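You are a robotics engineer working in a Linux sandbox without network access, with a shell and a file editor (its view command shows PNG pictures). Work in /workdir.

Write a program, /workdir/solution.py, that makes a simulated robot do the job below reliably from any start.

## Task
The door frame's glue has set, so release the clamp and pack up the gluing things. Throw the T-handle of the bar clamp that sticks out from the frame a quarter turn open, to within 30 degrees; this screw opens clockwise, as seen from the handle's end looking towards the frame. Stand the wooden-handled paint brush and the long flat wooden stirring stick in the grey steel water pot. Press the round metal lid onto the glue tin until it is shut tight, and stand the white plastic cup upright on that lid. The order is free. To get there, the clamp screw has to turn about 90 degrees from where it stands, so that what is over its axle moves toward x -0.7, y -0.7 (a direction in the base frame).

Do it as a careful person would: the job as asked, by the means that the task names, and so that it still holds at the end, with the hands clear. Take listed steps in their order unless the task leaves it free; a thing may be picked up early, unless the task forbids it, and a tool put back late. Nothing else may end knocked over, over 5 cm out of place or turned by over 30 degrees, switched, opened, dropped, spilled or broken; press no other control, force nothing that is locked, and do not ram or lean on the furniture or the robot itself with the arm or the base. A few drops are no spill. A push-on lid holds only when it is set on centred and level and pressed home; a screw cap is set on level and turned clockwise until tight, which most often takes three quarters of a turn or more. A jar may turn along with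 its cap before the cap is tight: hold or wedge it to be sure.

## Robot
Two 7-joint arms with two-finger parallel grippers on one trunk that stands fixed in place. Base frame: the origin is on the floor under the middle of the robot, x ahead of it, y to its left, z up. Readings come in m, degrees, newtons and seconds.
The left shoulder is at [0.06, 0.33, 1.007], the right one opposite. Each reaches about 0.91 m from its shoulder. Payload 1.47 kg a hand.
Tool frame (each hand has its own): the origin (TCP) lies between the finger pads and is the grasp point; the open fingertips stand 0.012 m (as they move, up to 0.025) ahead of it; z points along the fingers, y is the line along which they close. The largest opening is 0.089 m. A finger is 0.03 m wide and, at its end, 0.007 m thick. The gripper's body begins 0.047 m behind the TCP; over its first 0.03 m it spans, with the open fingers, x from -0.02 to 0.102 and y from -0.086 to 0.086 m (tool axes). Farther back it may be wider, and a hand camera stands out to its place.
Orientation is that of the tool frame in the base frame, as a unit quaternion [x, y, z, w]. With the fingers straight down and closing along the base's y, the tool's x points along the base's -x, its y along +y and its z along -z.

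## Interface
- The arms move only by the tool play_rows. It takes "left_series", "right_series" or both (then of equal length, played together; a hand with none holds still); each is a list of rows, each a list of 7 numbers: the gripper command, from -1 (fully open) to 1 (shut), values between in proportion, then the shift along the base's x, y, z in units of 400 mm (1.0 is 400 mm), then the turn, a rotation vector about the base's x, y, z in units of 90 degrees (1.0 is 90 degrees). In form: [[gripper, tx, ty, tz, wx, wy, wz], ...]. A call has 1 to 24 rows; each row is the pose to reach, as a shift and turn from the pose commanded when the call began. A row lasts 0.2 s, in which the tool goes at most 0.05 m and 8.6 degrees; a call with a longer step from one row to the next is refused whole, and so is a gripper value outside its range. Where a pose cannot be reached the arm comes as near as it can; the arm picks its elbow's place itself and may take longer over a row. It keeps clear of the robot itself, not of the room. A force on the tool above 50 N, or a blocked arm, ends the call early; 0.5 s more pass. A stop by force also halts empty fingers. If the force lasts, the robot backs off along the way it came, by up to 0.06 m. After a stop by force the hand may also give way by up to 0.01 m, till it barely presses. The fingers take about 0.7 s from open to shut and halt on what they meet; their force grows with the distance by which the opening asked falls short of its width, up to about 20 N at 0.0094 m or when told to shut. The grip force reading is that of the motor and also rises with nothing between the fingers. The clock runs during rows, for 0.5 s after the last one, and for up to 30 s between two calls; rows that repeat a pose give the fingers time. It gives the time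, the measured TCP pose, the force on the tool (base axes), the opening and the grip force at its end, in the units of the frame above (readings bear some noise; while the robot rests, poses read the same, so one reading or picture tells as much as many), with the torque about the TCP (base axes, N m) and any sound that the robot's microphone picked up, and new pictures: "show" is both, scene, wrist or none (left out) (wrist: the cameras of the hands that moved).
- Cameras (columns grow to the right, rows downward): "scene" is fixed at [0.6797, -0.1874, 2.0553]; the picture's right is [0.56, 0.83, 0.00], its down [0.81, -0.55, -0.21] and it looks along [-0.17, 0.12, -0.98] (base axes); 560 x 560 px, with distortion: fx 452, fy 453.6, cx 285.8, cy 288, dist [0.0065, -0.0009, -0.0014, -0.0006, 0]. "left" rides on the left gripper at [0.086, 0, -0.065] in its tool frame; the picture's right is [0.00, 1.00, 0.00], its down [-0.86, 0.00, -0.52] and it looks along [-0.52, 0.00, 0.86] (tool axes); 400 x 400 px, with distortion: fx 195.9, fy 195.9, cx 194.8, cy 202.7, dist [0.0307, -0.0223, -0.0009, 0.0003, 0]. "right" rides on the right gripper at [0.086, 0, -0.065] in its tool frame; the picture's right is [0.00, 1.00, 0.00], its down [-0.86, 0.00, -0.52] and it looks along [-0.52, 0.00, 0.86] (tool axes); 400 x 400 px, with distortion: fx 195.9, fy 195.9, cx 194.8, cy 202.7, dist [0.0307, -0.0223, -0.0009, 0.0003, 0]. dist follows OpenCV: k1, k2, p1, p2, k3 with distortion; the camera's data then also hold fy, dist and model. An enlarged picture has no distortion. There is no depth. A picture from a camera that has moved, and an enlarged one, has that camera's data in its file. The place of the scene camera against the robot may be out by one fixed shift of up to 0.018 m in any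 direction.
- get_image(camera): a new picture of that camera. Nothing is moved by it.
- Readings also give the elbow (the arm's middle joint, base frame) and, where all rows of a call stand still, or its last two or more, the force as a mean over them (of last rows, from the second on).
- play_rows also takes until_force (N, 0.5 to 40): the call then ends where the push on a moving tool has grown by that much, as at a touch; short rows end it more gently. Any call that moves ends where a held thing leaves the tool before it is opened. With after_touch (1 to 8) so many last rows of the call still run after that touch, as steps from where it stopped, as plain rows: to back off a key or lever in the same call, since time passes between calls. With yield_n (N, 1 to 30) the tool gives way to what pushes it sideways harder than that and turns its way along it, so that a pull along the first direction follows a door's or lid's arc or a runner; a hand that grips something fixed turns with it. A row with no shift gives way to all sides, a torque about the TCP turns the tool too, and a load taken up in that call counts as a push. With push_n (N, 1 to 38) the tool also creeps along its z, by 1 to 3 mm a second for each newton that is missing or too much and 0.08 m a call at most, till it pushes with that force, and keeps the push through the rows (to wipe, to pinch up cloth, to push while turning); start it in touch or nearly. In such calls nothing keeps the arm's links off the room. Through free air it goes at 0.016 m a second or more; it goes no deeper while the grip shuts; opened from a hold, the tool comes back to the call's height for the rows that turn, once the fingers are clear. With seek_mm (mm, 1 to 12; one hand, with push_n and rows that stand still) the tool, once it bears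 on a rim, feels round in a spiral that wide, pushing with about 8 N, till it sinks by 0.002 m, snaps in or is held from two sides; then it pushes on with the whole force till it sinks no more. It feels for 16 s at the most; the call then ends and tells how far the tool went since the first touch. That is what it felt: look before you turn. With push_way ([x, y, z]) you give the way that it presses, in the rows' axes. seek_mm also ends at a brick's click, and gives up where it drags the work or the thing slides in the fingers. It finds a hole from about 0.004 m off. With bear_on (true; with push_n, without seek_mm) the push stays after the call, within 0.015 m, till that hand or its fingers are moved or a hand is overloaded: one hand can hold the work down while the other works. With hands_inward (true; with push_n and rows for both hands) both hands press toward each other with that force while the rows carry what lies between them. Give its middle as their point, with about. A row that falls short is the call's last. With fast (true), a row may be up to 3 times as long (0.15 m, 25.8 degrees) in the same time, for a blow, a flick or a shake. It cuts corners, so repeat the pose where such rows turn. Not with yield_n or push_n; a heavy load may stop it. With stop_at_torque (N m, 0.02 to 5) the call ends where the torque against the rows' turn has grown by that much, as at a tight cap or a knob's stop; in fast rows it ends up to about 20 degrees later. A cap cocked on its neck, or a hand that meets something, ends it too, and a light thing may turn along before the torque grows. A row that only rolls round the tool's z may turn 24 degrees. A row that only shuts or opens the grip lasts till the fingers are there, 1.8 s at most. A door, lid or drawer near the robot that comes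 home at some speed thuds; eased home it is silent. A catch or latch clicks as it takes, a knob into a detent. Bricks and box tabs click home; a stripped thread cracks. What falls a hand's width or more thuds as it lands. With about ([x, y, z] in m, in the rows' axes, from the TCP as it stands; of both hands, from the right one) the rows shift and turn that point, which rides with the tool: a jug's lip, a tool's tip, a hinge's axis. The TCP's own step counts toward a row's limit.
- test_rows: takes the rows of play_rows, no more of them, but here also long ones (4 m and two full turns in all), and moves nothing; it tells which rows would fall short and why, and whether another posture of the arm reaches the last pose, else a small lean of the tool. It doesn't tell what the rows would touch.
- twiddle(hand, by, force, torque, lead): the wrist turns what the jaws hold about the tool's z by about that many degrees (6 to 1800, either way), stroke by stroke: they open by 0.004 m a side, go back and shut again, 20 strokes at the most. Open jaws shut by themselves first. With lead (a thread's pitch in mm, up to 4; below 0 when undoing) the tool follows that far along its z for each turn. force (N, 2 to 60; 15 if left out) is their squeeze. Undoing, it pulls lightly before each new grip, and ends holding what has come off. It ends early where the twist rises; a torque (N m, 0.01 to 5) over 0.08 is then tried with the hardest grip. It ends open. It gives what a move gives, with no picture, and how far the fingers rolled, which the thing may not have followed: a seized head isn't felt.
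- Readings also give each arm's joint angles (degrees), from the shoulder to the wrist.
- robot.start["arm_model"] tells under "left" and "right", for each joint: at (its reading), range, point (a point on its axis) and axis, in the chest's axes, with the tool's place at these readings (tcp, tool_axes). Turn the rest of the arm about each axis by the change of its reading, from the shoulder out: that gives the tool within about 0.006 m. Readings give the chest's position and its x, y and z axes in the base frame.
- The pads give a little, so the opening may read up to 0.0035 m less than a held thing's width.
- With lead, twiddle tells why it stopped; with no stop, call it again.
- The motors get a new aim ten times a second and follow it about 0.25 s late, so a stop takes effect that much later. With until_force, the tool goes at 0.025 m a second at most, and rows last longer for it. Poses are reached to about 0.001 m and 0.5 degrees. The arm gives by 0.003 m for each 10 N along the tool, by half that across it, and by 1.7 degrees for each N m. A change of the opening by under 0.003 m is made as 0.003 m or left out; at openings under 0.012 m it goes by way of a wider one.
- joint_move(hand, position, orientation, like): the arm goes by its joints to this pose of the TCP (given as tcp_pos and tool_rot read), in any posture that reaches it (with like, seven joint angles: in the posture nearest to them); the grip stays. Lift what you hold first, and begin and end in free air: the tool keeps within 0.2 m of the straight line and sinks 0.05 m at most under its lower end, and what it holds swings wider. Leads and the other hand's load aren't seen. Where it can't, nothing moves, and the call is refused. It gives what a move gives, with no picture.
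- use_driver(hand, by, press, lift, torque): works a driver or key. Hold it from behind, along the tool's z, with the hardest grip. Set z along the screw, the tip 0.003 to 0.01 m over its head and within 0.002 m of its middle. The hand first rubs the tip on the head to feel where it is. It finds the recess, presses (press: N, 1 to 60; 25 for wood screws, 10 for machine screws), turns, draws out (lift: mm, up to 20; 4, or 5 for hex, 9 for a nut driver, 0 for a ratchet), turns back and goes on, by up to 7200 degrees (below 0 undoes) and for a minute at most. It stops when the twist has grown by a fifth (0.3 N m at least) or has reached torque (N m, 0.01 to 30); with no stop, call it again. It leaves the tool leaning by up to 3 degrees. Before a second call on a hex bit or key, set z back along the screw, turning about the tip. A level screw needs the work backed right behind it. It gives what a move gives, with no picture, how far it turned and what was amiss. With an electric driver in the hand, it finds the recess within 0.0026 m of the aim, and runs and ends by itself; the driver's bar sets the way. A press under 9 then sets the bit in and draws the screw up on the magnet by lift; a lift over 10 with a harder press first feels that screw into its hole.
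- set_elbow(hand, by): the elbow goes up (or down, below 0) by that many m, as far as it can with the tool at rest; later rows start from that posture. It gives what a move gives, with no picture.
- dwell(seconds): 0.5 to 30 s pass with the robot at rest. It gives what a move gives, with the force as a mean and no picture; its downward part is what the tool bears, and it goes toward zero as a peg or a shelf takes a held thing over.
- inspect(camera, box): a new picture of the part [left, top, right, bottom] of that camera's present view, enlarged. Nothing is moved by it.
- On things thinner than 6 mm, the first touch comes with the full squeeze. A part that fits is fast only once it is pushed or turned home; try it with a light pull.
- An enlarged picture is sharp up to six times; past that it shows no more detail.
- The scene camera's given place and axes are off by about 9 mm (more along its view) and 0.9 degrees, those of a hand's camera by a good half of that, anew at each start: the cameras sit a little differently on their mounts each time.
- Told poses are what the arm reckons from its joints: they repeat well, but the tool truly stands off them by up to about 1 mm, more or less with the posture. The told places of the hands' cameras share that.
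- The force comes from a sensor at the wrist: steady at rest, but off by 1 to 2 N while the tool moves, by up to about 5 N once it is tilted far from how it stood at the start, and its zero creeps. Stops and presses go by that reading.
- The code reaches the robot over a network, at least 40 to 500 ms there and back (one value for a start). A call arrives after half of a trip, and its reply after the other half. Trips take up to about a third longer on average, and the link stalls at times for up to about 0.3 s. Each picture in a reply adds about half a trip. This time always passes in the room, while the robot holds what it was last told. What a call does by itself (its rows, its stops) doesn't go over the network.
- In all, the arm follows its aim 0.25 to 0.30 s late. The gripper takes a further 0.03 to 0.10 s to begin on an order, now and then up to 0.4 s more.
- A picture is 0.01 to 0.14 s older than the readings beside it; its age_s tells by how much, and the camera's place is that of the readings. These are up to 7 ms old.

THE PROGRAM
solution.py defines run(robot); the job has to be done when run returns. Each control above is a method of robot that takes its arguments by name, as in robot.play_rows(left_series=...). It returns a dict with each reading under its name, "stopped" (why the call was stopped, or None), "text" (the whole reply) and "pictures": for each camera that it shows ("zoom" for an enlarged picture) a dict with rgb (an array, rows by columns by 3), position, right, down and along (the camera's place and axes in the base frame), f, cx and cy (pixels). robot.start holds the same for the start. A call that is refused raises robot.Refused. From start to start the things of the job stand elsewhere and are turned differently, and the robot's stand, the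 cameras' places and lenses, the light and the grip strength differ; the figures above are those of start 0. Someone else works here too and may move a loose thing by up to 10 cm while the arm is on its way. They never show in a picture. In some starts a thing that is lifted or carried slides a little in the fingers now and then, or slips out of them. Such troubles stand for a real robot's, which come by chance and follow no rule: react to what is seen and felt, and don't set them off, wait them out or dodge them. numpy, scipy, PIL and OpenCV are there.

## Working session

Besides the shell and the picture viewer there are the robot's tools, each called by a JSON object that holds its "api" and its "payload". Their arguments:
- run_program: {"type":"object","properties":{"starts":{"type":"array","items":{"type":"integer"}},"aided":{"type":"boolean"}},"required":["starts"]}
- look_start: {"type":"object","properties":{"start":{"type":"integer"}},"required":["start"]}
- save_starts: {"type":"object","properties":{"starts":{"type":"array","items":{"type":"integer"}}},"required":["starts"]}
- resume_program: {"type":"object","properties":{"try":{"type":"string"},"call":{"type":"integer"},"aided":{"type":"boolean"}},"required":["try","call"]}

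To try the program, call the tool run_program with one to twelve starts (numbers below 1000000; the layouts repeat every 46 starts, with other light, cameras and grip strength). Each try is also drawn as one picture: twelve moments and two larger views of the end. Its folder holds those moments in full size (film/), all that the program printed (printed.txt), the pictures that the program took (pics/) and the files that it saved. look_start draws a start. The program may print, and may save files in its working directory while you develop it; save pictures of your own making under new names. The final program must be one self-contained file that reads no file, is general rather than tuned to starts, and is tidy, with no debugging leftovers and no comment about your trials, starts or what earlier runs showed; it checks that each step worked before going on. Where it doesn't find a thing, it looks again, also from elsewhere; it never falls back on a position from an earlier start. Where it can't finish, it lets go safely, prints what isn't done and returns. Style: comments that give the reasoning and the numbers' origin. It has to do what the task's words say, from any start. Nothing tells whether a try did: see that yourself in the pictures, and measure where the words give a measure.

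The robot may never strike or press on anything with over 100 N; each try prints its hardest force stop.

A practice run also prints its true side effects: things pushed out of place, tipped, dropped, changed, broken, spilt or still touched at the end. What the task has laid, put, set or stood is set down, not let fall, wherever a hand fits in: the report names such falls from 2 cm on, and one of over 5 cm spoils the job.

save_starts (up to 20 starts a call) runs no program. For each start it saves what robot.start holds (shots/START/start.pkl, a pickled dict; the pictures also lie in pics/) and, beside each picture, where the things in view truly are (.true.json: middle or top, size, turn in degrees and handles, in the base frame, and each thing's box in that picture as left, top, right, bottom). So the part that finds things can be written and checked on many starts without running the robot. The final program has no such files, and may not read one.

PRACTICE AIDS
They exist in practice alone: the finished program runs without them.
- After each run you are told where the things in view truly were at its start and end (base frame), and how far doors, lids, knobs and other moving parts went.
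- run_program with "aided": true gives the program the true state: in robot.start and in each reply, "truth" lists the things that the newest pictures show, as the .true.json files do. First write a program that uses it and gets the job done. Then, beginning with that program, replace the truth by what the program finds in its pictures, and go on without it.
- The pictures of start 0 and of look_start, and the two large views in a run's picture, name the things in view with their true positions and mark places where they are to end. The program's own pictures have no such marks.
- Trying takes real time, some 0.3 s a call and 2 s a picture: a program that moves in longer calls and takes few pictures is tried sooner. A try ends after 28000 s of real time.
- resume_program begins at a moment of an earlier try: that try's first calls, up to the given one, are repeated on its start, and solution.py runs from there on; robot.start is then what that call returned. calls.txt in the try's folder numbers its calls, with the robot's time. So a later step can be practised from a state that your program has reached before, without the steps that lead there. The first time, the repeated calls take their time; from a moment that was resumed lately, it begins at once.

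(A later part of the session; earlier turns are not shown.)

View /workdir/viz/a.png

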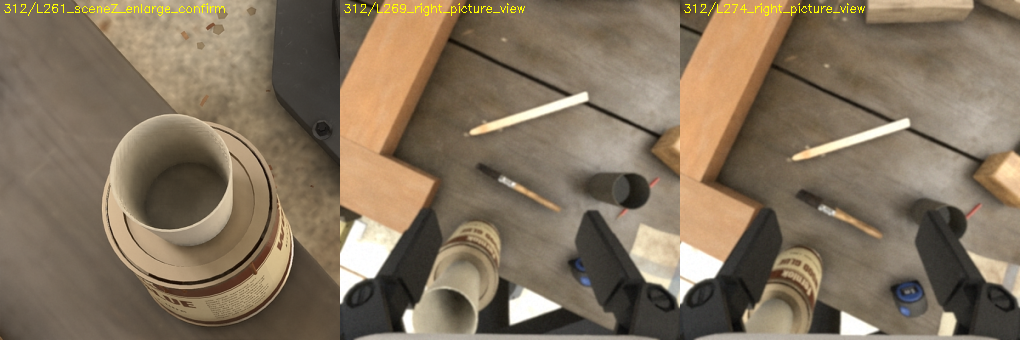

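```bash
cd /workdir; ls; wc -l src/*
```

```text
dev
pics
runs
shots
solution.py
src
src_v1
src_v2
src_v3
src_v4
src_v5
start0
viz
   145 src/a_head.py
   210 src/b_plan.py
   140 src/c_arm.py
   272 src/d1_see.py
   247 src/d2_eyes.py
   806 src/e_job.py
  1820 total
```

```bash
cd /workdir; cat src/a_head.py src/d1_see.py
```

```text
"""Release the bar clamp and pack up the gluing things.

The job is done in this order: clamp, lid, cup, brush, stick.  Brush and stick come last because
they stand tall in the pot and would be in the way of the other work; the wide brush goes in first.

Each step looks for its things, plans with a model of the arms and the room, looks again from
close by just before it touches anything, and checks the outcome.  A step that goes wrong is
begun again from a fresh look.  Lengths are in metres, angles in degrees, forces in newtons.
"""
from dataclasses import dataclass, field, replace
from functools import lru_cache
from itertools import product

import cv2
import numpy as np
from scipy.optimize import least_squares
from scipy.spatial.transform import Rotation

# Sizes of the workplace and its things, measured in rectified pictures and by touch.
BENCH = 0.800           # height of the bench top
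FRAME = 0.843           # height of the door frame's upper face
STILE_WIDTH = 0.139     # the frame's member that lies along the bench's edge
BENCH_MARGIN = 0.012    # by this much the bench reaches past the stile
AXLE = 0.824            # height of the clamp screw
BAR_HALF, BAR_RADIUS = 0.077, 0.0065        # the T-handle's cross bar
TIN_TOP, TIN_RADIUS = 0.938, 0.059
LID_THICK, LID_RADIUS = 0.007, 0.055
LID_SHUT = TIN_TOP + 0.004                  # the lid's upper face when it is pressed home
CUP_HEIGHT, CUP_RADIUS = 0.075, 0.038
POT_TOP, POT_FLOOR, POT_RADIUS = 0.895, 0.805, 0.036

# The gripper.  Its fingers swing on links, so the tips advance as they shut.
FULL_OPEN = 0.089
TIP_BY_OPENING = ([0.0, 0.02, 0.03, 0.045, 0.06, 0.07, 0.08, 0.089],
                  [0.0242, 0.0253, 0.025, 0.0238, 0.0211, 0.0189, 0.0158, 0.0124])
FINGER_HALF = 0.015     # half a finger's width
CAMERA_PLACE = np.array([0.086, 0.0, -0.065])       # in the tool frame
CAMERA_LEAN = 31.2      # the hand camera looks this far off the tool's z, toward the fingers

UP = np.array([0.0, 0.0, 1.0])


class Trouble(Exception):
    """Something did not go as planned; the step has to begin again from a new look."""


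class NoRoute(Trouble):
    """The arm cannot get there.  Nothing has touched anything."""


# ---------------------------------------------------------------------------------- geometry

def unit(vector):
    return vector / np.linalg.norm(vector, axis=-1, keepdims=True)


def flat(azimuth):
    """The level unit vector that points at this azimuth."""
    return np.array([np.cos(np.radians(azimuth)), np.sin(np.radians(azimuth)), 0.0])


def bearing(vector):
    return float(np.degrees(np.arctan2(vector[1], vector[0])))


def wrap(angle):
    return (angle + 180.0) % 360.0 - 180.0


def at_height(place, height):
    return np.array([place[0], place[1], height])


def apart(first, second):
    """Distance of two places as seen from above."""
    return float(np.hypot(first[0] - second[0], first[1] - second[1]))


def turn(rotation_vector):
    return Rotation.from_rotvec(rotation_vector, degrees=True).as_matrix()


def pose(place, axes):
    """A 4 x 4 transform; stacks of places and axes give a stack of them."""
    result = np.zeros(np.shape(place)[:-1] + (4, 4))
    result[..., :3, :3], result[..., :3, 3], result[..., 3, 3] = axes, place, 1.0
    return result


def apply(transform, points):
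    """Carry points (n x 3) by a transform, or by each of a stack of transforms."""
    return points @ np.swapaxes(transform[..., :3, :3], -1, -2) + transform[..., None, :3, 3]


def shifted(transform, shift):
    return pose(transform[:3, 3] + shift, transform[:3, :3])


def backed(transform, distance):
    """The tool's pose drawn back along its fingers."""
    return shifted(transform, -distance * transform[:3, 2])


def hand_pose(place, azimuth, tilt, roll=0.0):
    """Fingers tilted from straight down toward the azimuth; with no roll the camera leads."""
    ahead, tilt = flat(azimuth), np.radians(tilt)
    x = ahead * np.cos(tilt) + UP * np.sin(tilt)
    z = ahead * np.sin(tilt) - UP * np.cos(tilt)
    return pose(place, np.column_stack([x, np.cross(z, x), z]) @ turn(roll * UP))


def tip_ahead(opening):
    return float(np.interp(opening, *TIP_BY_OPENING))


def between(start, end, step, angle):
    """Evenly spaced poses from start (left out) to end; both may be stacks of poses."""
    shift = end[..., :3, 3] - start[..., :3, 3]
    swing = Rotation.from_matrix(end[..., :3, :3] @ np.swapaxes(start[..., :3, :3], -1, -2))
    swing = swing.as_rotvec(degrees=True)
    count = max(np.linalg.norm(shift, axis=-1).max() / step,
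                np.linalg.norm(swing, axis=-1).max() / angle)
    shares = np.linspace(0.0, 1.0, int(count) + 2)[1:]
    return [pose(start[..., :3, 3] + share * shift, turn(share * swing) @ start[..., :3, :3])
            for share in shares]


@dataclass
class Thing:
    """Where a thing was last seen: the middle of its upper face, and the way that it points."""
    place: np.ndarray
    azimuth: float = 0.0

    @property
    def along(self):
        return flat(self.azimuth)

    @property
    def across(self):
        """The level direction to its left."""
        return flat(self.azimuth + 90.0)

    @property
    def pose(self):
        return pose(self.place, turn(self.azimuth * UP))


# ------------------------------------------------------------------- finding shapes in pictures

# Pictures are read as three logarithmic tones: lightness, red over green, and green over blue.
# Steps in these do not change with a camera's brightness or colour cast.  Each kind of edge is
# the weights that make a clear step from outside to inside count 1; EITHER ignores the sign.
LIGHTER, DARKER, WOOD, ORANGE, EITHER = range(5)
KINDS = np.array([[5, 0, 0], [-5, 0, 0], [2, 5, 4], [0, 10, 1], [4, 10, 8]], np.float32)


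def strength(kind, step):
    return np.sqrt(step ** 2 @ KINDS[kind] ** 2) if kind == EITHER else step @ KINDS[kind]


def edge(kind, corners, spacing, radius=0.0, half_height=0.0):
    """Pieces of an edge through the corners (x, y, z), which has the inside on its left.

    A rounded edge is given by its axis and radius, an upright side by its middle and half height.
    Each row holds a piece's place, direction, kind, radius and half height.
    """
    corners = np.array(corners, float)
    run = np.concatenate([[0.0], np.cumsum(np.linalg.norm(np.diff(corners, axis=0), axis=1))])
    cuts = np.linspace(0.0, run[-1], max(round(run[-1] / spacing), 1) + 1)
    ends = np.column_stack([np.interp(cuts, run, column) for column in corners.T])
    return np.hstack([(ends[1:] + ends[:-1]) / 2, unit(np.diff(ends, axis=0)),
                      np.tile([kind, radius, half_height], (len(ends) - 1, 1))])


def ring(kind, radius, count=48):
    return edge(kind, [radius * flat(azimuth) for azimuth in range(0, 361, 2)], 2 * np.pi * radius / count)


def mirrored(*edges):
    """The edges together with their mirror images in the thing's long axis."""
    half = np.vstack(edges)
    return np.vstack([half, half * [1, -1, 1, -1, 1, -1, 1, 1, 1]])


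@dataclass
class Shape:
    """A thing's outline in its own frame, as pieces of edges."""
    pieces: np.ndarray
    cell: float             # of the grid on which it is searched for
    symmetry: float         # it looks the same after a turn by this angle; 0 for a round thing
    sure: float             # a fit in which this share of the outline is seen is the thing
    shade: tuple = ()       # two radii, and the limits of how much lighter it is at the first
    shown: float = 0.6      # with less than this share in view, the hidden rest counts against it

    @property
    def kinds(self):
        return self.pieces[:, 6].astype(int)

    @property
    def extent(self):
        return np.hypot(self.pieces[:, 0], self.pieces[:, 1]).max() + self.pieces[:, 7].max()

    def seen_from(self, eye):
        """The points of the outline as it appears from there, and their outward normals."""
        points, tangents, (radius, half_height) = self.pieces[:, :3], self.pieces[:, 3:6], self.pieces[:, 7:].T
        normals = unit(np.cross(tangents, eye - points))
        return points + radius[:, None] * normals + np.outer(half_height * np.sign(normals[:, 2]), UP), normals


# The outlines' sizes are read off rectified, enlarged pictures of the things.
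SHAPES = {
    # The frame's origin is the stile's outer corner; the rail joins 0.12 to 0.26 along it.
    "frame": Shape(np.vstack([
        edge(ORANGE, [(*corner, -0.0215) for corner in corners], 0.02, 0.0, 0.0215)
        for corners in ([(0.5, 0), (0, 0)], [(0, 0), (0, -0.06)],
                        [(0.12, -0.16), (0.12, -0.45)], [(0.26, -0.45), (0.26, -0.15)],
                        [(0.28, -STILE_WIDTH), (0.5, -STILE_WIDTH)])]), 0.008, 360, 0.4),
    # The handle's origin is its hub: cross bar, its end, hub, the hub's two faces, screw.
    "handle": Shape(mirrored(
        edge(EITHER, [(0, 0.016, 0), (0, 0.073, 0)], 0.005, BAR_RADIUS),
        edge(EITHER, [(0, 0.073, 0), (0, 0.016, 0)], 0.005, BAR_RADIUS),
        edge(EITHER, [(0.004, BAR_HALF, 0), (-0.004, BAR_HALF, 0)], 0.002, 0.0, 0.004),
        edge(EITHER, [(0.018, 0, 0), (0.009, 0, 0)], 0.004, 0.011),
        edge(EITHER, [(-0.009, 0, 0), (-0.018, 0, 0)], 0.004, 0.011),
        edge(EITHER, [(-0.018, 0.007, 0), (-0.018, 0, 0)], 0.003, 0.0, 0.009),
        edge(EITHER, [(0.068, 0, 0), (0.024, 0, 0)], 0.008, 0.0055)), 0.0025, 360, 0.6),
    # Round things differ in the size of their rims, and in how light they are inside.
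    "lid": Shape(np.vstack([ring(EITHER, LID_RADIUS), ring(DARKER, 0.045)]), 0.002, 0, 0.55, (0.03, 0.05, -0.4, 0.5)),
    "tin": Shape(np.vstack([ring(DARKER, 0.048), ring(LIGHTER, 0.0595, 24)]), 0.002, 0, 0.55, (0.035, 0.05, -9, -0.3)),
    "cup": Shape(np.vstack([ring(DARKER, 0.0373), ring(LIGHTER, 0.039)]), 0.002, 0, 0.52, (0.036, 0.065, -0.05, 9)),
    "pot": Shape(ring(DARKER, 0.0347), 0.0015, 0, 0.7, (0.028, 0.055, -9, 0.1)),
    # The brush: handle, the ferrule's two ends and its side, bristles.
    "brush": Shape(mirrored(
        edge(WOOD, [(x, y, -0.0085) for x, y in (
            (0.015, 0.0185), (0.003, 0.0168), (-0.012, 0.0113), (-0.022, 0.0066), (-0.032, 0.0045), (-0.042, 0.005),
            (-0.057, 0.0073), (-0.08, 0.0098), (-0.094, 0.009), (-0.105, 0.0055), (-0.109, 0.0))], 0.006, 0.006),
        edge(ORANGE, [(0.015, 0, -0.001), (0.015, 0.02, -0.001)], 0.006),
        edge(DARKER, [(0.052, 0.022, -0.001), (0.052, 0, -0.001)], 0.006),
        edge(EITHER, [(0.052, 0.0195, -0.0085), (0.016, 0.0195, -0.0085)], 0.009, 0.006),
        edge(DARKER, [(0.106, 0.0215, -0.0085), (0.056, 0.021, -0.0085)], 0.01, 0.005)), 0.003, 360, 0.55),
    # The stick tapers to a point.
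    "stick": Shape(mirrored(
        edge(WOOD, [(0.149, 0.001, -0.004), (0.144, 0.005, -0.004), (0.112, 0.0092, -0.004)], 0.005, 0.0, 0.004),
        edge(WOOD, [(0.112, 0.0092, -0.004), (-0.147, 0.0104, -0.004)], 0.009, 0.0, 0.004),
        edge(WOOD, [(-0.15, 0.006, -0.004), (-0.15, 0, -0.004)], 0.002, 0.0, 0.004)), 0.003, 180, 0.7)}


def twist(amounts):
    """The pose that is a shift (m) and a turn (radians) away."""
    return pose(amounts[:3], Rotation.from_rotvec(amounts[3:]).as_matrix())


def onto(eye, point, height):
    """Where the line of sight through the point is at this height."""
    return eye + (point - eye) * (height - eye[..., 2:]) / (point - eye)[..., 2:]


def level_grid(centre, offsets):
    """Points on a level square around the centre: x grows with the columns, y with the rows."""
    return centre + np.stack(np.meshgrid(offsets, offsets, 0.0), -1)[:, :, 0]


class Picture:
    """A picture with its camera, set right by what is known of the mount's error."""

    def __init__(self, camera, data, mount, balls=NO_LOAD):
        self.camera, self.balls = camera, balls
        self.told = pose(data["position"], np.column_stack([data["right"], data["down"], data["along"]]))
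        self.set_right(mount)
        self.focus = np.array([data["f"], data.get("fy", data["f"])])
        self.middle = np.array([data["cx"], data["cy"]])
        self.distortion, self.size = data.get("dist", np.zeros(5)), len(data["rgb"])
        # The 10 keep the grain of dark parts from passing for colour.
        red, green, blue = np.log(data["rgb"].astype(np.float32) + 10).transpose(2, 0, 1)
        self.tones = np.dstack([(red + green + blue) / 3, red - green, green - blue])
        # What the robot's own parts (balls in the base frame) hide is unknown.
        pixels = np.stack(np.meshgrid(*[np.arange(self.size)] * 2), -1)
        rays = unit(np.dstack([(pixels - self.middle) / self.focus, np.ones(pixels.shape[:2])]))
        for centre, radius in zip((balls[:, :3] - self.eye) @ self.pose[:3, :3], balls[:, 3]):
            if np.linalg.norm(centre) > 1.5 * radius:
                self.tones[rays @ centre > np.sqrt(centre @ centre - radius ** 2)] = np.nan

    def set_right(self, mount):
        self.pose = self.told @ twist(mount)
        self.eye = self.pose[:3, 3]

    def project(self, points):
        local = (points - self.eye) @ self.pose[:3, :3]
        x, y = np.moveaxis(local[..., :2] / np.maximum(local[..., 2:], 1e-3), -1, 0).clip(-1.6, 1.6)
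        (k1, k2, p1, p2, k3), square = self.distortion, x * x + y * y
        grow = 1 + square * (k1 + square * (k2 + square * k3))
        bent = np.stack([x * grow + 2 * p1 * x * y + p2 * (square + 2 * x * x),
                         y * grow + 2 * p2 * x * y + p1 * (square + 2 * y * y)], -1)
        return bent * self.focus + self.middle

    def pixel_at(self, point):
        """The size of a pixel there."""
        return max((point - self.eye) @ self.pose[:3, 2], 0.05) / self.focus[0]

    def tones_at(self, points):
        """The tones at a two-dimensional array of points; NaN where they are out of view."""
        return cv2.remap(self.tones, self.project(points).astype(np.float32), None, cv2.INTER_LINEAR,
                         borderValue=(np.nan,) * 3)

    def plan(self, centre, cells, cell):
        """The level plane around the centre as a map, so many cells each way."""
        tones = self.tones_at(level_grid(centre, (np.arange(-2 * cells, 2 * cells + 2) - 0.5) * cell / 2))
        return cv2.resize(tones, None, fx=0.5, fy=0.5, interpolation=cv2.INTER_AREA)

    def search(self, shape, centre, reach, azimuths, count, allowed=None):
        """The likeliest places for the shape to lie, within reach of the centre and at its height.

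        allowed(places) tells where it can be at all.  Of equal places the more central one wins.
        """
        cells, margin = int(reach / shape.cell), int(shape.extent / shape.cell) + 2
        plan = self.plan(centre, cells + margin, shape.cell)
        slope_y, slope_x = (2 * slope for slope in np.gradient(plan, axis=(0, 1)))

        @lru_cache(None)
        def edges(kind, azimuth):
            """How much each cell looks like an edge that faces that way; one out of view is a third."""
            cos, sin, _ = flat(azimuth).astype(np.float32)
            clear = (strength(kind, -slope_x * cos - slope_y * sin)
                     - 0.7 * np.abs(strength(kind, slope_x * sin - slope_y * cos))).clip(0, 1)
            clear = np.nan_to_num(clear, nan=0.3).astype(np.float32)
            return (clear + cv2.dilate(clear, np.ones((3, 3)))) / 2

        size = 2 * cells + 1
        scores = np.zeros((len(azimuths), size, size), np.float32)
        for score, azimuth in zip(scores, azimuths):
            axes = turn(azimuth * UP)
            points, normals = (each @ axes.T for each in shape.seen_from((self.eye - centre) @ axes))
            indices = np.round(onto(self.eye - centre, points, 0.0) / shape.cell).astype(int) + margin
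            for kind, (x, y, _), normal in zip(shape.kinds, indices, normals):
                x, y = np.clip([x, y], 0, 2 * margin)
                score += edges(kind, 15 * round(bearing(normal) / 15))[y:y + size, x:x + size]
        places, found = level_grid(centre, np.arange(-cells, cells + 1) * shape.cell), []
        best = scores.max(0) * (1 - 0.1 * np.linalg.norm(places - centre, axis=-1))
        if allowed:
            best *= allowed(places)
        while len(found) < count and best.max() > 0:
            y, x = np.unravel_index(best.argmax(), best.shape)
            found.append(Thing(places[y, x], azimuths[scores[:, y, x].argmax()]))
            cv2.circle(best, (int(x), int(y)), int(0.3 * margin) + 1, 0, -1)
        return found

    def fit(self, shape, guess, freedom, reach):
        """Move the shape from the guess onto the picture's edges, which are sought within reach.

        Each row of freedom is a likely error of the guess, as a twist in the shape's frame.
        Returns the pose, and the share of the outline that is seen there.
        """
        amounts, pixel = np.zeros(len(freedom)), max(self.pixel_at(guess[:3, 3]), 0.0005)
        fine = max(pixel, 0.0008)       # the outlines are no truer than this
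        for reach in (max(reach, 3 * fine), 3 * fine):
            placed = guess @ twist(amounts @ freedom)
            points, normals = shape.seen_from(apply(np.linalg.inv(placed), self.eye[None])[0])
            offsets = np.arange(-int(4 * reach / pixel) - 4, int(4 * reach / pixel) + 5) * pixel / 4
            lines = points[:, None] + offsets[:, None] * normals[:, None]
            tones = np.mean([self.tones_at(apply(placed, lines + aside * fine * shape.pieces[:, None, 3:6]))
                             for aside in (-2, -1, 0, 1, 2)], 0)
            steps = np.array([strength(kind, line[:-8] - line[8:]) for kind, line in zip(shape.kinds, tones)])
            known = np.isfinite(steps)
            steps, offsets = np.nan_to_num(steps), offsets[4:-4]
            # The logarithm would shift an edge toward its dark side, so it is undone to place it.
            plain = steps * np.nan_to_num(np.exp((tones[:, :-8, 0] + tones[:, 8:, 0]) / 2))
            peaks = steps.clip(0, 1) * (plain >= cv2.dilate(plain, np.ones((1, 9))))
            peaks[:, [0, -1]] = 0
            # Each piece is drawn to the peaks in a window that narrows as the pieces come to agree.
            rates, before = np.hstack([normals, np.cross(points, normals)]) @ freedom.T, amounts
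            for window in np.geomspace(reach / 2, 0.7 * fine, 12):
                misses = offsets - (rates @ (amounts - before))[:, None]
                pulls = peaks ** 2 * np.exp(-0.5 * (misses / window) ** 2)
                trust = 1 / (pulls.sum(1) + 0.2) / window ** 2
                amounts = amounts + np.linalg.solve(
                    rates.T * (trust * pulls.sum(1)) @ rates + np.eye(len(amounts)),
                    rates.T @ (trust * (pulls * misses).sum(1)) - amounts)
        seen = (peaks * np.exp(-0.5 * (misses / fine) ** 4)).max(1)
        in_view = (known | (np.abs(misses) > fine)).all(1)
        return guess @ twist(amounts @ freedom), seen[in_view].sum() / max(in_view.sum(), shape.shown * len(seen))

    def fit_lying(self, shape, thing, lie=np.eye(4)):
        """Fit a thing that lies at a known height; the camera may be a little nearer or farther.

        A thing that does not rest on its usual face has the pose lie in its usual frame.
        """
        sight = (thing.place - self.eye) @ thing.pose[:3, :3]
        freedom = np.diag([0.01, 0.01, 0.0, 0.0, 0.0, 0.05 * bool(shape.symmetry)])
        freedom[2, :3] = 0.003 * unit(sight) + 0.015 * sight
        freedom = (freedom.reshape(-1, 3) @ lie[:3, :3]).reshape(-1, 6)
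        placed, score = self.fit(shape, thing.pose @ lie, freedom, 2.5 * shape.cell)
        placed = placed @ np.linalg.inv(lie)
        if shape.shade:
            circle = np.array([flat(azimuth) for azimuth in range(0, 360, 10)])
            inner, outer = self.tones_at(apply(placed, np.multiply.outer(shape.shade[:2], circle)))[..., 0]
            lighter = (inner - outer)[np.isfinite(inner - outer)]
            score *= len(lighter) > 0 and shape.shade[2] < np.median(lighter) < shape.shade[3]
        azimuth = thing.azimuth + wrap(bearing(placed[:3, 0]) - thing.azimuth)
        return Thing(onto(self.eye, placed[:3, 3], thing.place[2]), azimuth), score

    def fit_stick(self, shape, thing):
        """The stick's long sides fit anywhere along it, so its ends are sought in the tones on its line.

        Either end may be the pointed one, and it may have rolled onto an edge.
        """
        def rolled(angle):      # about its middle, which is then 10 mm over the bench and not 4
            return pose(0.002 * UP, turn([angle, 0, 0])) @ pose(0.004 * UP, np.eye(3)) if angle else np.eye(4)
        thing, runs = self.fit_lying(shape, thing)[0], np.arange(-0.3, 0.3, 0.002)
        line = thing.place + np.outer(runs, thing.along)
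        left, middle, right = self.tones_at(np.array([line + aside * thing.across for aside in (0.02, 0.0, -0.02)]))
        # It has to stand out from both sides; from one alone, the bench does so beside a gap between boards.
        wood = np.minimum(strength(WOOD, middle - left), strength(WOOD, middle - right))
        wood = np.nan_to_num(wood.clip(0, 1) - 0.5)
        covered = np.convolve(wood, np.ones(round(shape.extent / 0.001)), "same")
        place = line[np.argmax(covered - 20 * np.abs(runs))]        # with both ends hidden it stays put
        return max((self.fit_lying(shape, Thing(place, thing.azimuth + flip), rolled(angle))
                    for angle, flip in product((0, 60, -60, 90, -90, 120, -120), (0, 180))), key=lambda fit: fit[1])
```

```bash
cd /workdir; cat src/d2_eyes.py src/c_arm.py
```

```text
# ---------------------------------------------------------------------- looking for the things

THICKNESS = {"tin": TIN_TOP - BENCH, "lid": LID_THICK, "cup": CUP_HEIGHT, "pot": POT_TOP - BENCH,
             "brush": 0.017, "stick": 0.008}
# How far a camera may sit off its told mount, by the robot's specification: shifts (m) and turns
# (radians) in its own axes.
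MOUNT_SPREADS = {"scene": np.array([0.015, 0.015, 0.02, 0.012, 0.012, 0.012]),
                 "left": np.array([0.004, 0.004, 0.005, 0.007, 0.007, 0.007]),
                 "right": np.array([0.004, 0.004, 0.005, 0.007, 0.007, 0.007])}


def bench_solids(frame):
    """The bench and the door frame on it, from the stile's outer corner and the way that it runs."""
    def block(along, outward, top):
        centre = frame.place + np.mean(along) * frame.along + np.mean(outward) * frame.across
        return Solid(centre, top, 0.0, frame.azimuth, (np.ptp(along) / 2, np.ptp(outward) / 2))
    return {"bench": block((-1.0, 2.0), (-1.5, BENCH_MARGIN), BENCH),
            "stile": block((0.0, 2.0), (-STILE_WIDTH, 0.0), FRAME),
            "rail": block((0.12, 0.27), (-1.0, -STILE_WIDTH), FRAME),
            "clamp": block((0.18, 0.23), (0.0, 0.35), 0.86),
            "wall": block((-2.0, 2.0), (1.5, 2.0), 2.5), "shelf": block((-2.0, -1.2), (-2.0, 2.0), 2.5)}


class Eyes:
    """Where the things were last seen, and what has been learnt about the cameras.

    Looks are taken with an arm's hand camera, or with the scene camera where no arm is given.
    """

    def __init__(self, robot, arms):
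        self.robot, self.arms, self.things = robot, arms, {}
        self.mounts = {camera: np.zeros(6) for camera in MOUNT_SPREADS}
        self.sightings = []

    def picture(self, arm=None):
        camera = arm.side if arm else "scene"
        if arm:
            balls = np.vstack([finger_balls(arm.width), HAND_BALLS[:6]])
            balls = np.column_stack([apply(arm.pose, balls[:, :3]), balls[:, 3]])
        else:
            balls = np.vstack([np.column_stack(each.chain.balls(each.posture, each.width)) for each in self.arms])
        return Picture(camera, self.robot.get_image(camera=camera)["pictures"][camera], self.mounts[camera], balls)

    def enlarge(self, picture, place, extent):
        """A new picture of the part around the place, if that is much smaller than the whole."""
        corners = picture.project(place + 1.2 * extent * np.array([flat(azimuth) for azimuth in range(0, 360, 45)]))
        half = max(np.ptp(corners, axis=0).max() / 2, picture.size / 12)      # sharp up to six times
        if half > picture.size / 2.6:
            return picture
        middle = corners.mean(0).clip(half, picture.size - half)
        reply = self.robot.inspect(camera=picture.camera, box=[int(each) for each in (*middle - half, *middle + half)])
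        return Picture(picture.camera, reply["pictures"]["zoom"], self.mounts[picture.camera], picture.balls)

    def confirm(self, name, picture, guesses):
        """Fit the guesses and note the best that is surely the thing; gives its score, or else 0.

        A coarse picture is enlarged for this.
        """
        shape, fit = SHAPES[name], Picture.fit_stick if name == "stick" else Picture.fit_lying
        best, best_score = None, shape.sure
        fits = sorted((picture.fit_lying(shape, each) for each in guesses), key=lambda each: -each[1])
        for thing, score in fits[:3]:
            if score > 0.5 * shape.sure and best_score < shape.sure + 0.12:
                coarse = score < shape.sure or picture.pixel_at(thing.place) > 0.0013
                close = self.enlarge(picture, thing.place, shape.extent) if coarse else picture
                thing, score = fit(close, shape, thing)
                if score >= best_score:
                    best, best_score = thing, score
        if best:
            self.things[name] = best
            sight = (best.place - picture.eye) @ picture.pose[:3, :3]
            self.sightings.append((name, picture.camera, picture.told, sight, best.place[2]))
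        return best_score if best else 0.0

    def region(self, name):
        """The middle and the reach of where a thing can be; all are near the frame's corner."""
        if name == "frame":
            return np.array([0.45, 0.0, FRAME]), 0.65
        frame = self.things["frame"]
        if name == "handle":
            return at_height(frame.place + 0.2 * frame.along + 0.42 * frame.across, AXLE), 0.1
        return at_height(frame.place - 0.17 * frame.along - 0.3 * frame.across, BENCH), 0.45

    def support(self, places, name):
        """The height of what a thing with its middle at these places would rest on."""
        solids = [bench_solids(self.things["frame"])[part] for part in ("bench", "stile", "rail")]
        if name in ("lid", "cup") and "tin" in self.things:
            solids.append(Solid(self.things["tin"].place, TIN_TOP if name == "lid" else LID_SHUT, TIN_RADIUS))
        return np.max([solid.top * (solid.distance(places * [1, 1, 0]) == 0) for solid in solids], 0)

    def find(self, name, picture):
        """Search all of the picture where the thing can be, on whatever it may rest."""
        shape, (centre, reach) = SHAPES[name], self.region(name)
        if name == "frame":
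            return self.confirm(name, picture, picture.search(shape, centre, reach, np.arange(0, 360, 2), 2))
        if name == "handle":
            azimuths = self.things["frame"].azimuth - 90 + np.array([-2, 0, 2])
            return self.confirm(name, picture, picture.search(shape, centre, reach, azimuths, 3))
        grid, guesses = level_grid(centre, np.arange(-reach, reach, 0.02)), []
        supports = self.support(grid, name)
        for height in np.unique(supports[supports > 0]):
            low, high = grid[supports == height].min(0), grid[supports == height].max(0)
            guesses += picture.search(shape, at_height((low + high) / 2, height + THICKNESS[name]),
                                      (high - low).max() / 2 + 0.02, np.arange(0, shape.symmetry or 1, 3),
                                      4 if height == BENCH else 2, lambda places: self.support(places, name) == height)
        return self.confirm(name, picture, guesses)

    def follow(self, name, picture, reach=0.13):
        """Search near where the thing was, at the same height; someone may have moved it by 0.1."""
        last, shape = self.things[name], SHAPES[name]
        azimuths = last.azimuth + (np.arange(-45, 46, 3) if shape.symmetry else np.zeros(1))
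        guesses = picture.search(shape, last.place, reach, azimuths, 3)
        if name == "stick":     # from close by both ends may be hidden; then it has not moved lengthwise
            guesses = [replace(each, place=each.place + ((last.place - each.place) @ each.along) * each.along)
                       for each in guesses]
        return self.confirm(name, picture, [last] + guesses)

    def unmoved(self, name, picture):
        """Whether a thing that may be mostly hidden by the robot shows where it was."""
        last, shape = self.things[name], replace(SHAPES[name], shown=0.2)
        seen, score = picture.fit_lying(shape, last)
        return score >= shape.sure and apart(seen.place, last.place) < 0.008

    def look(self, arm, name):
        """The thing as the hand's camera sees it now, or else the scene camera."""
        last, picture = self.things[name], self.picture(arm)
        if not (self.follow(name, picture) or self.unmoved(name, picture) or self.follow(name, self.picture())):
            raise Trouble(f"the {name} is not where it was")
        seen = self.things[name]
        if name == "stick":     # which end is the pointed one is better seen from afar
            seen.azimuth = last.azimuth + wrap(2 * (seen.azimuth - last.azimuth)) / 2
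        return seen

    def moved(self, name):
        """Whether the scene camera sees that a thing has been moved.  If not, the closer look stands."""
        last, scene = self.things[name], self.picture()
        there = self.unmoved(name, self.enlarge(scene, last.place, SHAPES[name].extent))
        # Where the arm hides it, the tin's lower rim can pass for a lid, but scores under 0.6.
        if not there and self.follow(name, scene) > 0.66 and apart(self.things[name].place, last.place) > 0.015:
            return True
        self.things[name] = last
        return False

    def calibrate(self):
        """Work out how the cameras really sit, from things that were seen from several sides.

        The mounts are set so that all lines of sight to one thing meet at its known height.
        """
        sightings = [each for each in self.sightings if not SHAPES[each[0]].symmetry]
        names, spreads = sorted({each[0] for each in sightings}), np.concatenate(list(MOUNT_SPREADS.values()))

        def mounts(values):
            return dict(zip(MOUNT_SPREADS, (values[:len(spreads)] * spreads).reshape(-1, 6)))

        def misses(values):
            result, twists = [values[:len(spreads)]], mounts(values)
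            places = dict(zip(names, values[len(spreads):].reshape(-1, 2)))
            for name, camera, told, sight, height in sightings:
                eye, point = apply(told @ twist(twists[camera]), np.array([np.zeros(3), sight]))
                result.append((onto(eye, point, height) - self.things[name].place)[:2] / 0.0005 - places[name])
            return np.concatenate(result)
        values = np.zeros(len(spreads) + 2 * len(names))
        for loss in ("soft_l1", "cauchy"):      # the last ignores a thing that was moved meanwhile
            values = least_squares(misses, values, loss=loss, f_scale=2.0).x
        self.mounts = mounts(values)

    def bar_angle(self, arm):
        """How far the T-handle has turned from level, as both the hand's and the scene camera see it."""
        handle, shape, angles = self.things["handle"], SHAPES["handle"], np.arange(-40, 140, 6)
        freedom = np.diag([0.003, 0.003, 0.001, 0.03, 0.0, 0.0])
        guesses = [handle.pose @ pose(np.zeros(3), turn([angle, 0, 0])) for angle in angles]
        fits = [[picture.fit(shape, guess, freedom, 0.01) for guess in guesses]
                for picture in (self.picture(arm), self.enlarge(self.picture(), handle.place, 0.11))]
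        best = np.sum([[score for _, score in each] for each in fits], 0).argmax()
        placed, score = max((each[best] for each in fits), key=lambda fit: fit[1])
        if score < shape.sure:
            raise Trouble("the clamp's handle cannot be made out")
        self.things["handle"] = replace(handle, place=at_height(placed[:3, 3], AXLE))
        return float(angles[best])

    def in_hand(self, arm, name, held, end):
        """A held rod's pose in the hand, where it may have slid or pivoted about the finger pads.

        The camera sees its face, so its distance and its pitch show in how wide it looks.  With
        end -1 the rod is held the other way round.
        """
        picture, face = self.picture(arm), pose(THICKNESS[name] / 2 * UP, np.eye(3))
        shape = replace(SHAPES[name], pieces=SHAPES[name].pieces * [end, end, 1, end, end, 1, 1, 1, 1])
        shape.pieces[:, 6] = EITHER     # the room behind it is now lighter, now darker
        pads = (np.linalg.inv(held @ face) @ [0, 0, 0.012, 1])[:3] * [1, 0, 0]
        turns = np.array([[0, 0.05, 0], [0, 0, 0.02]])
        slides = np.diag([0.004, 0.001, 0.002, 0.0, 0.0, 0.0])[:3]
        freedom = np.vstack([slides, np.hstack([np.cross(pads, turns), turns])])
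        fits = [picture.fit(shape, arm.pose @ held @ face @ twist(pitch * freedom[3]), freedom, 0.004)
                for pitch in (0, -1.5, 1.5, -3, 3)]
        placed, score = max(fits, key=lambda fit: fit[1])
        seen = np.linalg.inv(arm.pose) @ placed @ np.linalg.inv(face)
        # The fit's own error puts the rod's foot up to 7 mm off, so less than that is no slip.
        foot = np.array([[shape.extent, 0.0, 0.0]])
        return seen if score > 0.5 and np.linalg.norm(apply(seen, foot) - apply(held, foot)) > 0.007 else held

    def stands(self, name, before, after):
        """Whether a rod stands in the pot, from scene pictures taken before and after it was put there.

        Each way to lean on the rim is tried: where the rod's upper part would show, the picture
        has to have changed, and to be the colour of wood when set against the bench.
        """
        pot, length = self.things["pot"], 2 * SHAPES[name].extent
        styles = np.array(list(product(range(0, 360, 4), range(3, 31, 3))))
        outward = np.array([flat(azimuth) for azimuth in styles[:, 0]])[:, None]
        lean = np.radians(styles[:, 1])[:, None, None]
        runs = (length - THICKNESS["pot"] - np.linspace(0.02, 0.08, 9))[:, None]
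        points = pot.place + 0.026 * outward + runs * (np.sin(lean) * outward + np.cos(lean) * UP)
        bench = np.nanmedian(after.plan(self.region("pot")[0], 20, 0.01), (0, 1))
        tones = after.tones_at(points)
        signs = np.minimum(strength(WOOD, tones - bench), strength(EITHER, tones - before.tones_at(points)))
        return np.nan_to_num(signs).clip(0, 1).mean(1).max() > 0.6

    def clutter(self, picture, known):
        """Solids for whatever else lies on the bench and is not hidden by the known solids.

        Wooden tools and rags are lighter than the bench and at least as warm, a tape measure is
        blue, and a pencil red.
        """
        cell, cells = 0.004, 140
        centre = self.region("pot")[0] + 0.02 * UP
        places, tones = level_grid(centre, np.arange(-cells, cells + 1) * cell), picture.plan(centre, cells, cell)
        free = (self.support(places, "pot") == BENCH) & np.isfinite(tones[..., 0])
        for height, solid in product(np.arange(BENCH, 1.11, 0.03), known):
            if height < solid.top + 0.02:
                free &= solid.distance(onto(picture.eye, places, height) * [1, 1, 0]) > 0.015
        light, red, yellow = np.moveaxis(tones - np.median(tones[free], 0), -1, 0)
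        # For each kind: where it shows, its least width and length in cells, its margin and its height.
        kinds = (((light > 0.35) & (red + yellow > 0.0), 5, 0, 0.007, 0.065),
                 (red + yellow < -0.6, 2, 0, 0.03, 0.065),
                 (red - yellow > 0.17, 1, 10, 0.007, 0.01))
        solids = []
        for odd, thinnest, shortest, radius, height in kinds:
            odd = cv2.morphologyEx((odd & free).astype(np.uint8), cv2.MORPH_OPEN, np.ones((thinnest, thinnest)))
            for outline in cv2.findContours(odd, cv2.RETR_EXTERNAL, cv2.CHAIN_APPROX_SIMPLE)[0]:
                (x, y), sides, azimuth = cv2.minAreaRect(outline)
                if max(sides) >= shortest:
                    middle, halves = places[round(y), round(x)], cell * np.array(sides) / 2
                    solids.append(Solid(middle, BENCH + height, radius, azimuth, halves))
        return solids


# ------------------------------------------------------------------------------ moving an arm

class Arm:
    """One arm: its newest readings, and moves that raise Trouble unless they go as told."""

    def __init__(self, robot, side):
        self.robot, self.side, self.chain = robot, side, Chain(robot.start, side)
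        self.read(robot.start)
        self.aim, self.opening = self.pose, FULL_OPEN      # what was last commanded
        self.load = NO_LOAD
        self.taken = None       # while it carries something: the way to put that back
        self.parked = False

    def read(self, reply):
        def reading(name):
            return np.array(reply[f"{self.side}_{name}"])
        self.pose = pose(reading("tcp_pos"), Rotation.from_quat(reading("tool_rot")).as_matrix())
        self.posture, self.force = reading("joint angles"), reading("ft_force")
        self.width, self.text = float(reading("gripper_width")), reply["text"]

    @property
    def place(self):
        return self.pose[:3, 3]

    def holds(self):
        """Whether something keeps the fingers from shutting as told; empty ones get there to 0.3 mm."""
        return self.width > self.opening + 0.0012

    def rows(self, poses):
        """Poses as the robot's rows: shifts in units of 0.4 m and turns in units of 90 degrees."""
        poses = np.array(poses)
        shifts = (poses[:, :3, 3] - self.aim[:3, 3]) / 0.4
        turns = Rotation.from_matrix(poses[:, :3, :3] @ self.aim[:3, :3].T).as_rotvec(degrees=True) / 90
        grip = np.full(len(poses), 1.0 - 2.0 * self.opening / FULL_OPEN)
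        return {f"{self.side}_series": np.column_stack([grip, shifts, turns]).tolist()}

    def play(self, poses, retries=3, **options):
        """Play the poses, 24 to a call.  Tells whether a touch that was asked for ended them."""
        self.parked = False
        for first in range(0, len(poses), 24):
            chunk = poses[first:first + 24]
            try:
                reply = self.robot.play_rows(**self.rows(chunk), **options)
            except self.robot.Refused as refusal:
                raise Trouble(f"{self.side} arm: {refusal}") from None
            self.read(reply)
            stopped = reply["stopped"] or ("a pose was out of reach" if "out of reach" in self.text else "")
            self.aim = self.pose if stopped else chunk[-1]      # the robot goes on from where it got
            if "as much as was asked" in stopped:
                return True
            if "left the tool" in stopped and not self.taken and retries:
                # Fingertips that rest on a thing can pass for a grip; nothing has been lost.
                nearest = first + np.argmin([np.abs(each - self.pose).sum() for each in chunk])
                return self.play(self.path([poses[nearest]], 0.02) + poses[nearest + 1:], retries - 1, **options)
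            if stopped:
                raise Trouble(f"{self.side} arm: {stopped}")
        return False

    def path(self, goals, step):
        """Rows' poses through the goals; they turn by 7.5 degrees at most, where 8.6 are allowed."""
        poses = [self.aim]
        for goal in goals:
            poses += between(poses[-1], goal, step, 7.5)
        return poses[1:]

    def can_go(self, goals):
        """The robot's own word on whether it reaches these poses, one after the other."""
        self.aim = self.pose
        try:
            return not goals or "fall short" not in self.robot.test_rows(**self.rows(goals))["text"]
        except self.robot.Refused:
            return False

    def move(self, *goals, step=0.04):
        """Straight moves through free air.  There the reading is the truer place to start from."""
        self.aim = self.pose
        self.play(self.path(goals, step) + [goals[-1]])

    def push(self, *goals, step=0.005):
        """Slow moves in contact, where the arm gives and its aim lies beyond the reading."""
        self.play(self.path(goals, step) + [goals[-1]] * 2)

    def feel(self, goal, force, step=0.004):
        """Creep toward the goal; tells whether the tool met something on the way."""
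        self.aim = self.pose
        return self.play(self.path([goal], step), until_force=force)

    def grip(self, opening):
        """Set the fingers; the second row gives them time to settle."""
        self.opening = opening
        self.play([self.aim] * 2)

    def jump(self, line, like):
        """Go to the line's end by a joint move; tells whether the robot agreed to it."""
        try:
            reply = self.robot.joint_move(
                hand=self.side, position=line[-1][:3, 3].tolist(), like=like.tolist(),
                orientation=Rotation.from_matrix(line[-1][:3, :3]).as_quat().tolist())
        except self.robot.Refused:
            return False
        self.read(reply)
        self.aim, self.parked = self.pose, False
        if reply["stopped"]:
            raise Trouble(f"{self.side} arm: {reply['stopped']}")
        return True

    def lead(self, line):
        """Lead the tool along the line at 0.15 m a second or less; tells whether the robot agreed to it."""
        agreed = self.can_go(line)
        if agreed:
            self.move(*line, step=0.03)
        return agreed

    def swing(self, posture, goal):
        """Change to the posture in pieces, so that the tool keeps to the planned line.

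        A joint move is quick, but would fling a thing that slips; so a load is led if it can be.
        The robot then picks the elbow's place itself, which a joint move on the spot puts right.
        """
        pieces = int(np.abs(posture - self.posture)[:7 if self.taken else 6].max() / 65.0) + 1
        for like in np.linspace(self.posture, posture, pieces + 1)[1:]:
            line = list(self.chain.forward(np.linspace(self.posture, like, 13)[1:])[0])
            if goal is not None and np.allclose(like, posture):
                line[-1] = goal
            if self.taken and self.lead(line):
                if np.abs(like - self.posture).max() > 15.0:
                    self.jump(line, like)
            elif not (self.jump(line, like) or self.lead(line)):
                raise NoRoute(f"the {self.side} arm cannot change to that posture")

    def travel(self, posture, solids, goal=None):
        """Go to the posture (and exactly to the tool pose, if one is given) around the solids."""
        route = joint_route(self, posture, solids)
        if route is None:
            raise NoRoute(f"no clear route for the {self.side} arm")
        for via in route[:-1]:
            self.swing(via, None)
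        self.swing(posture, goal)
```

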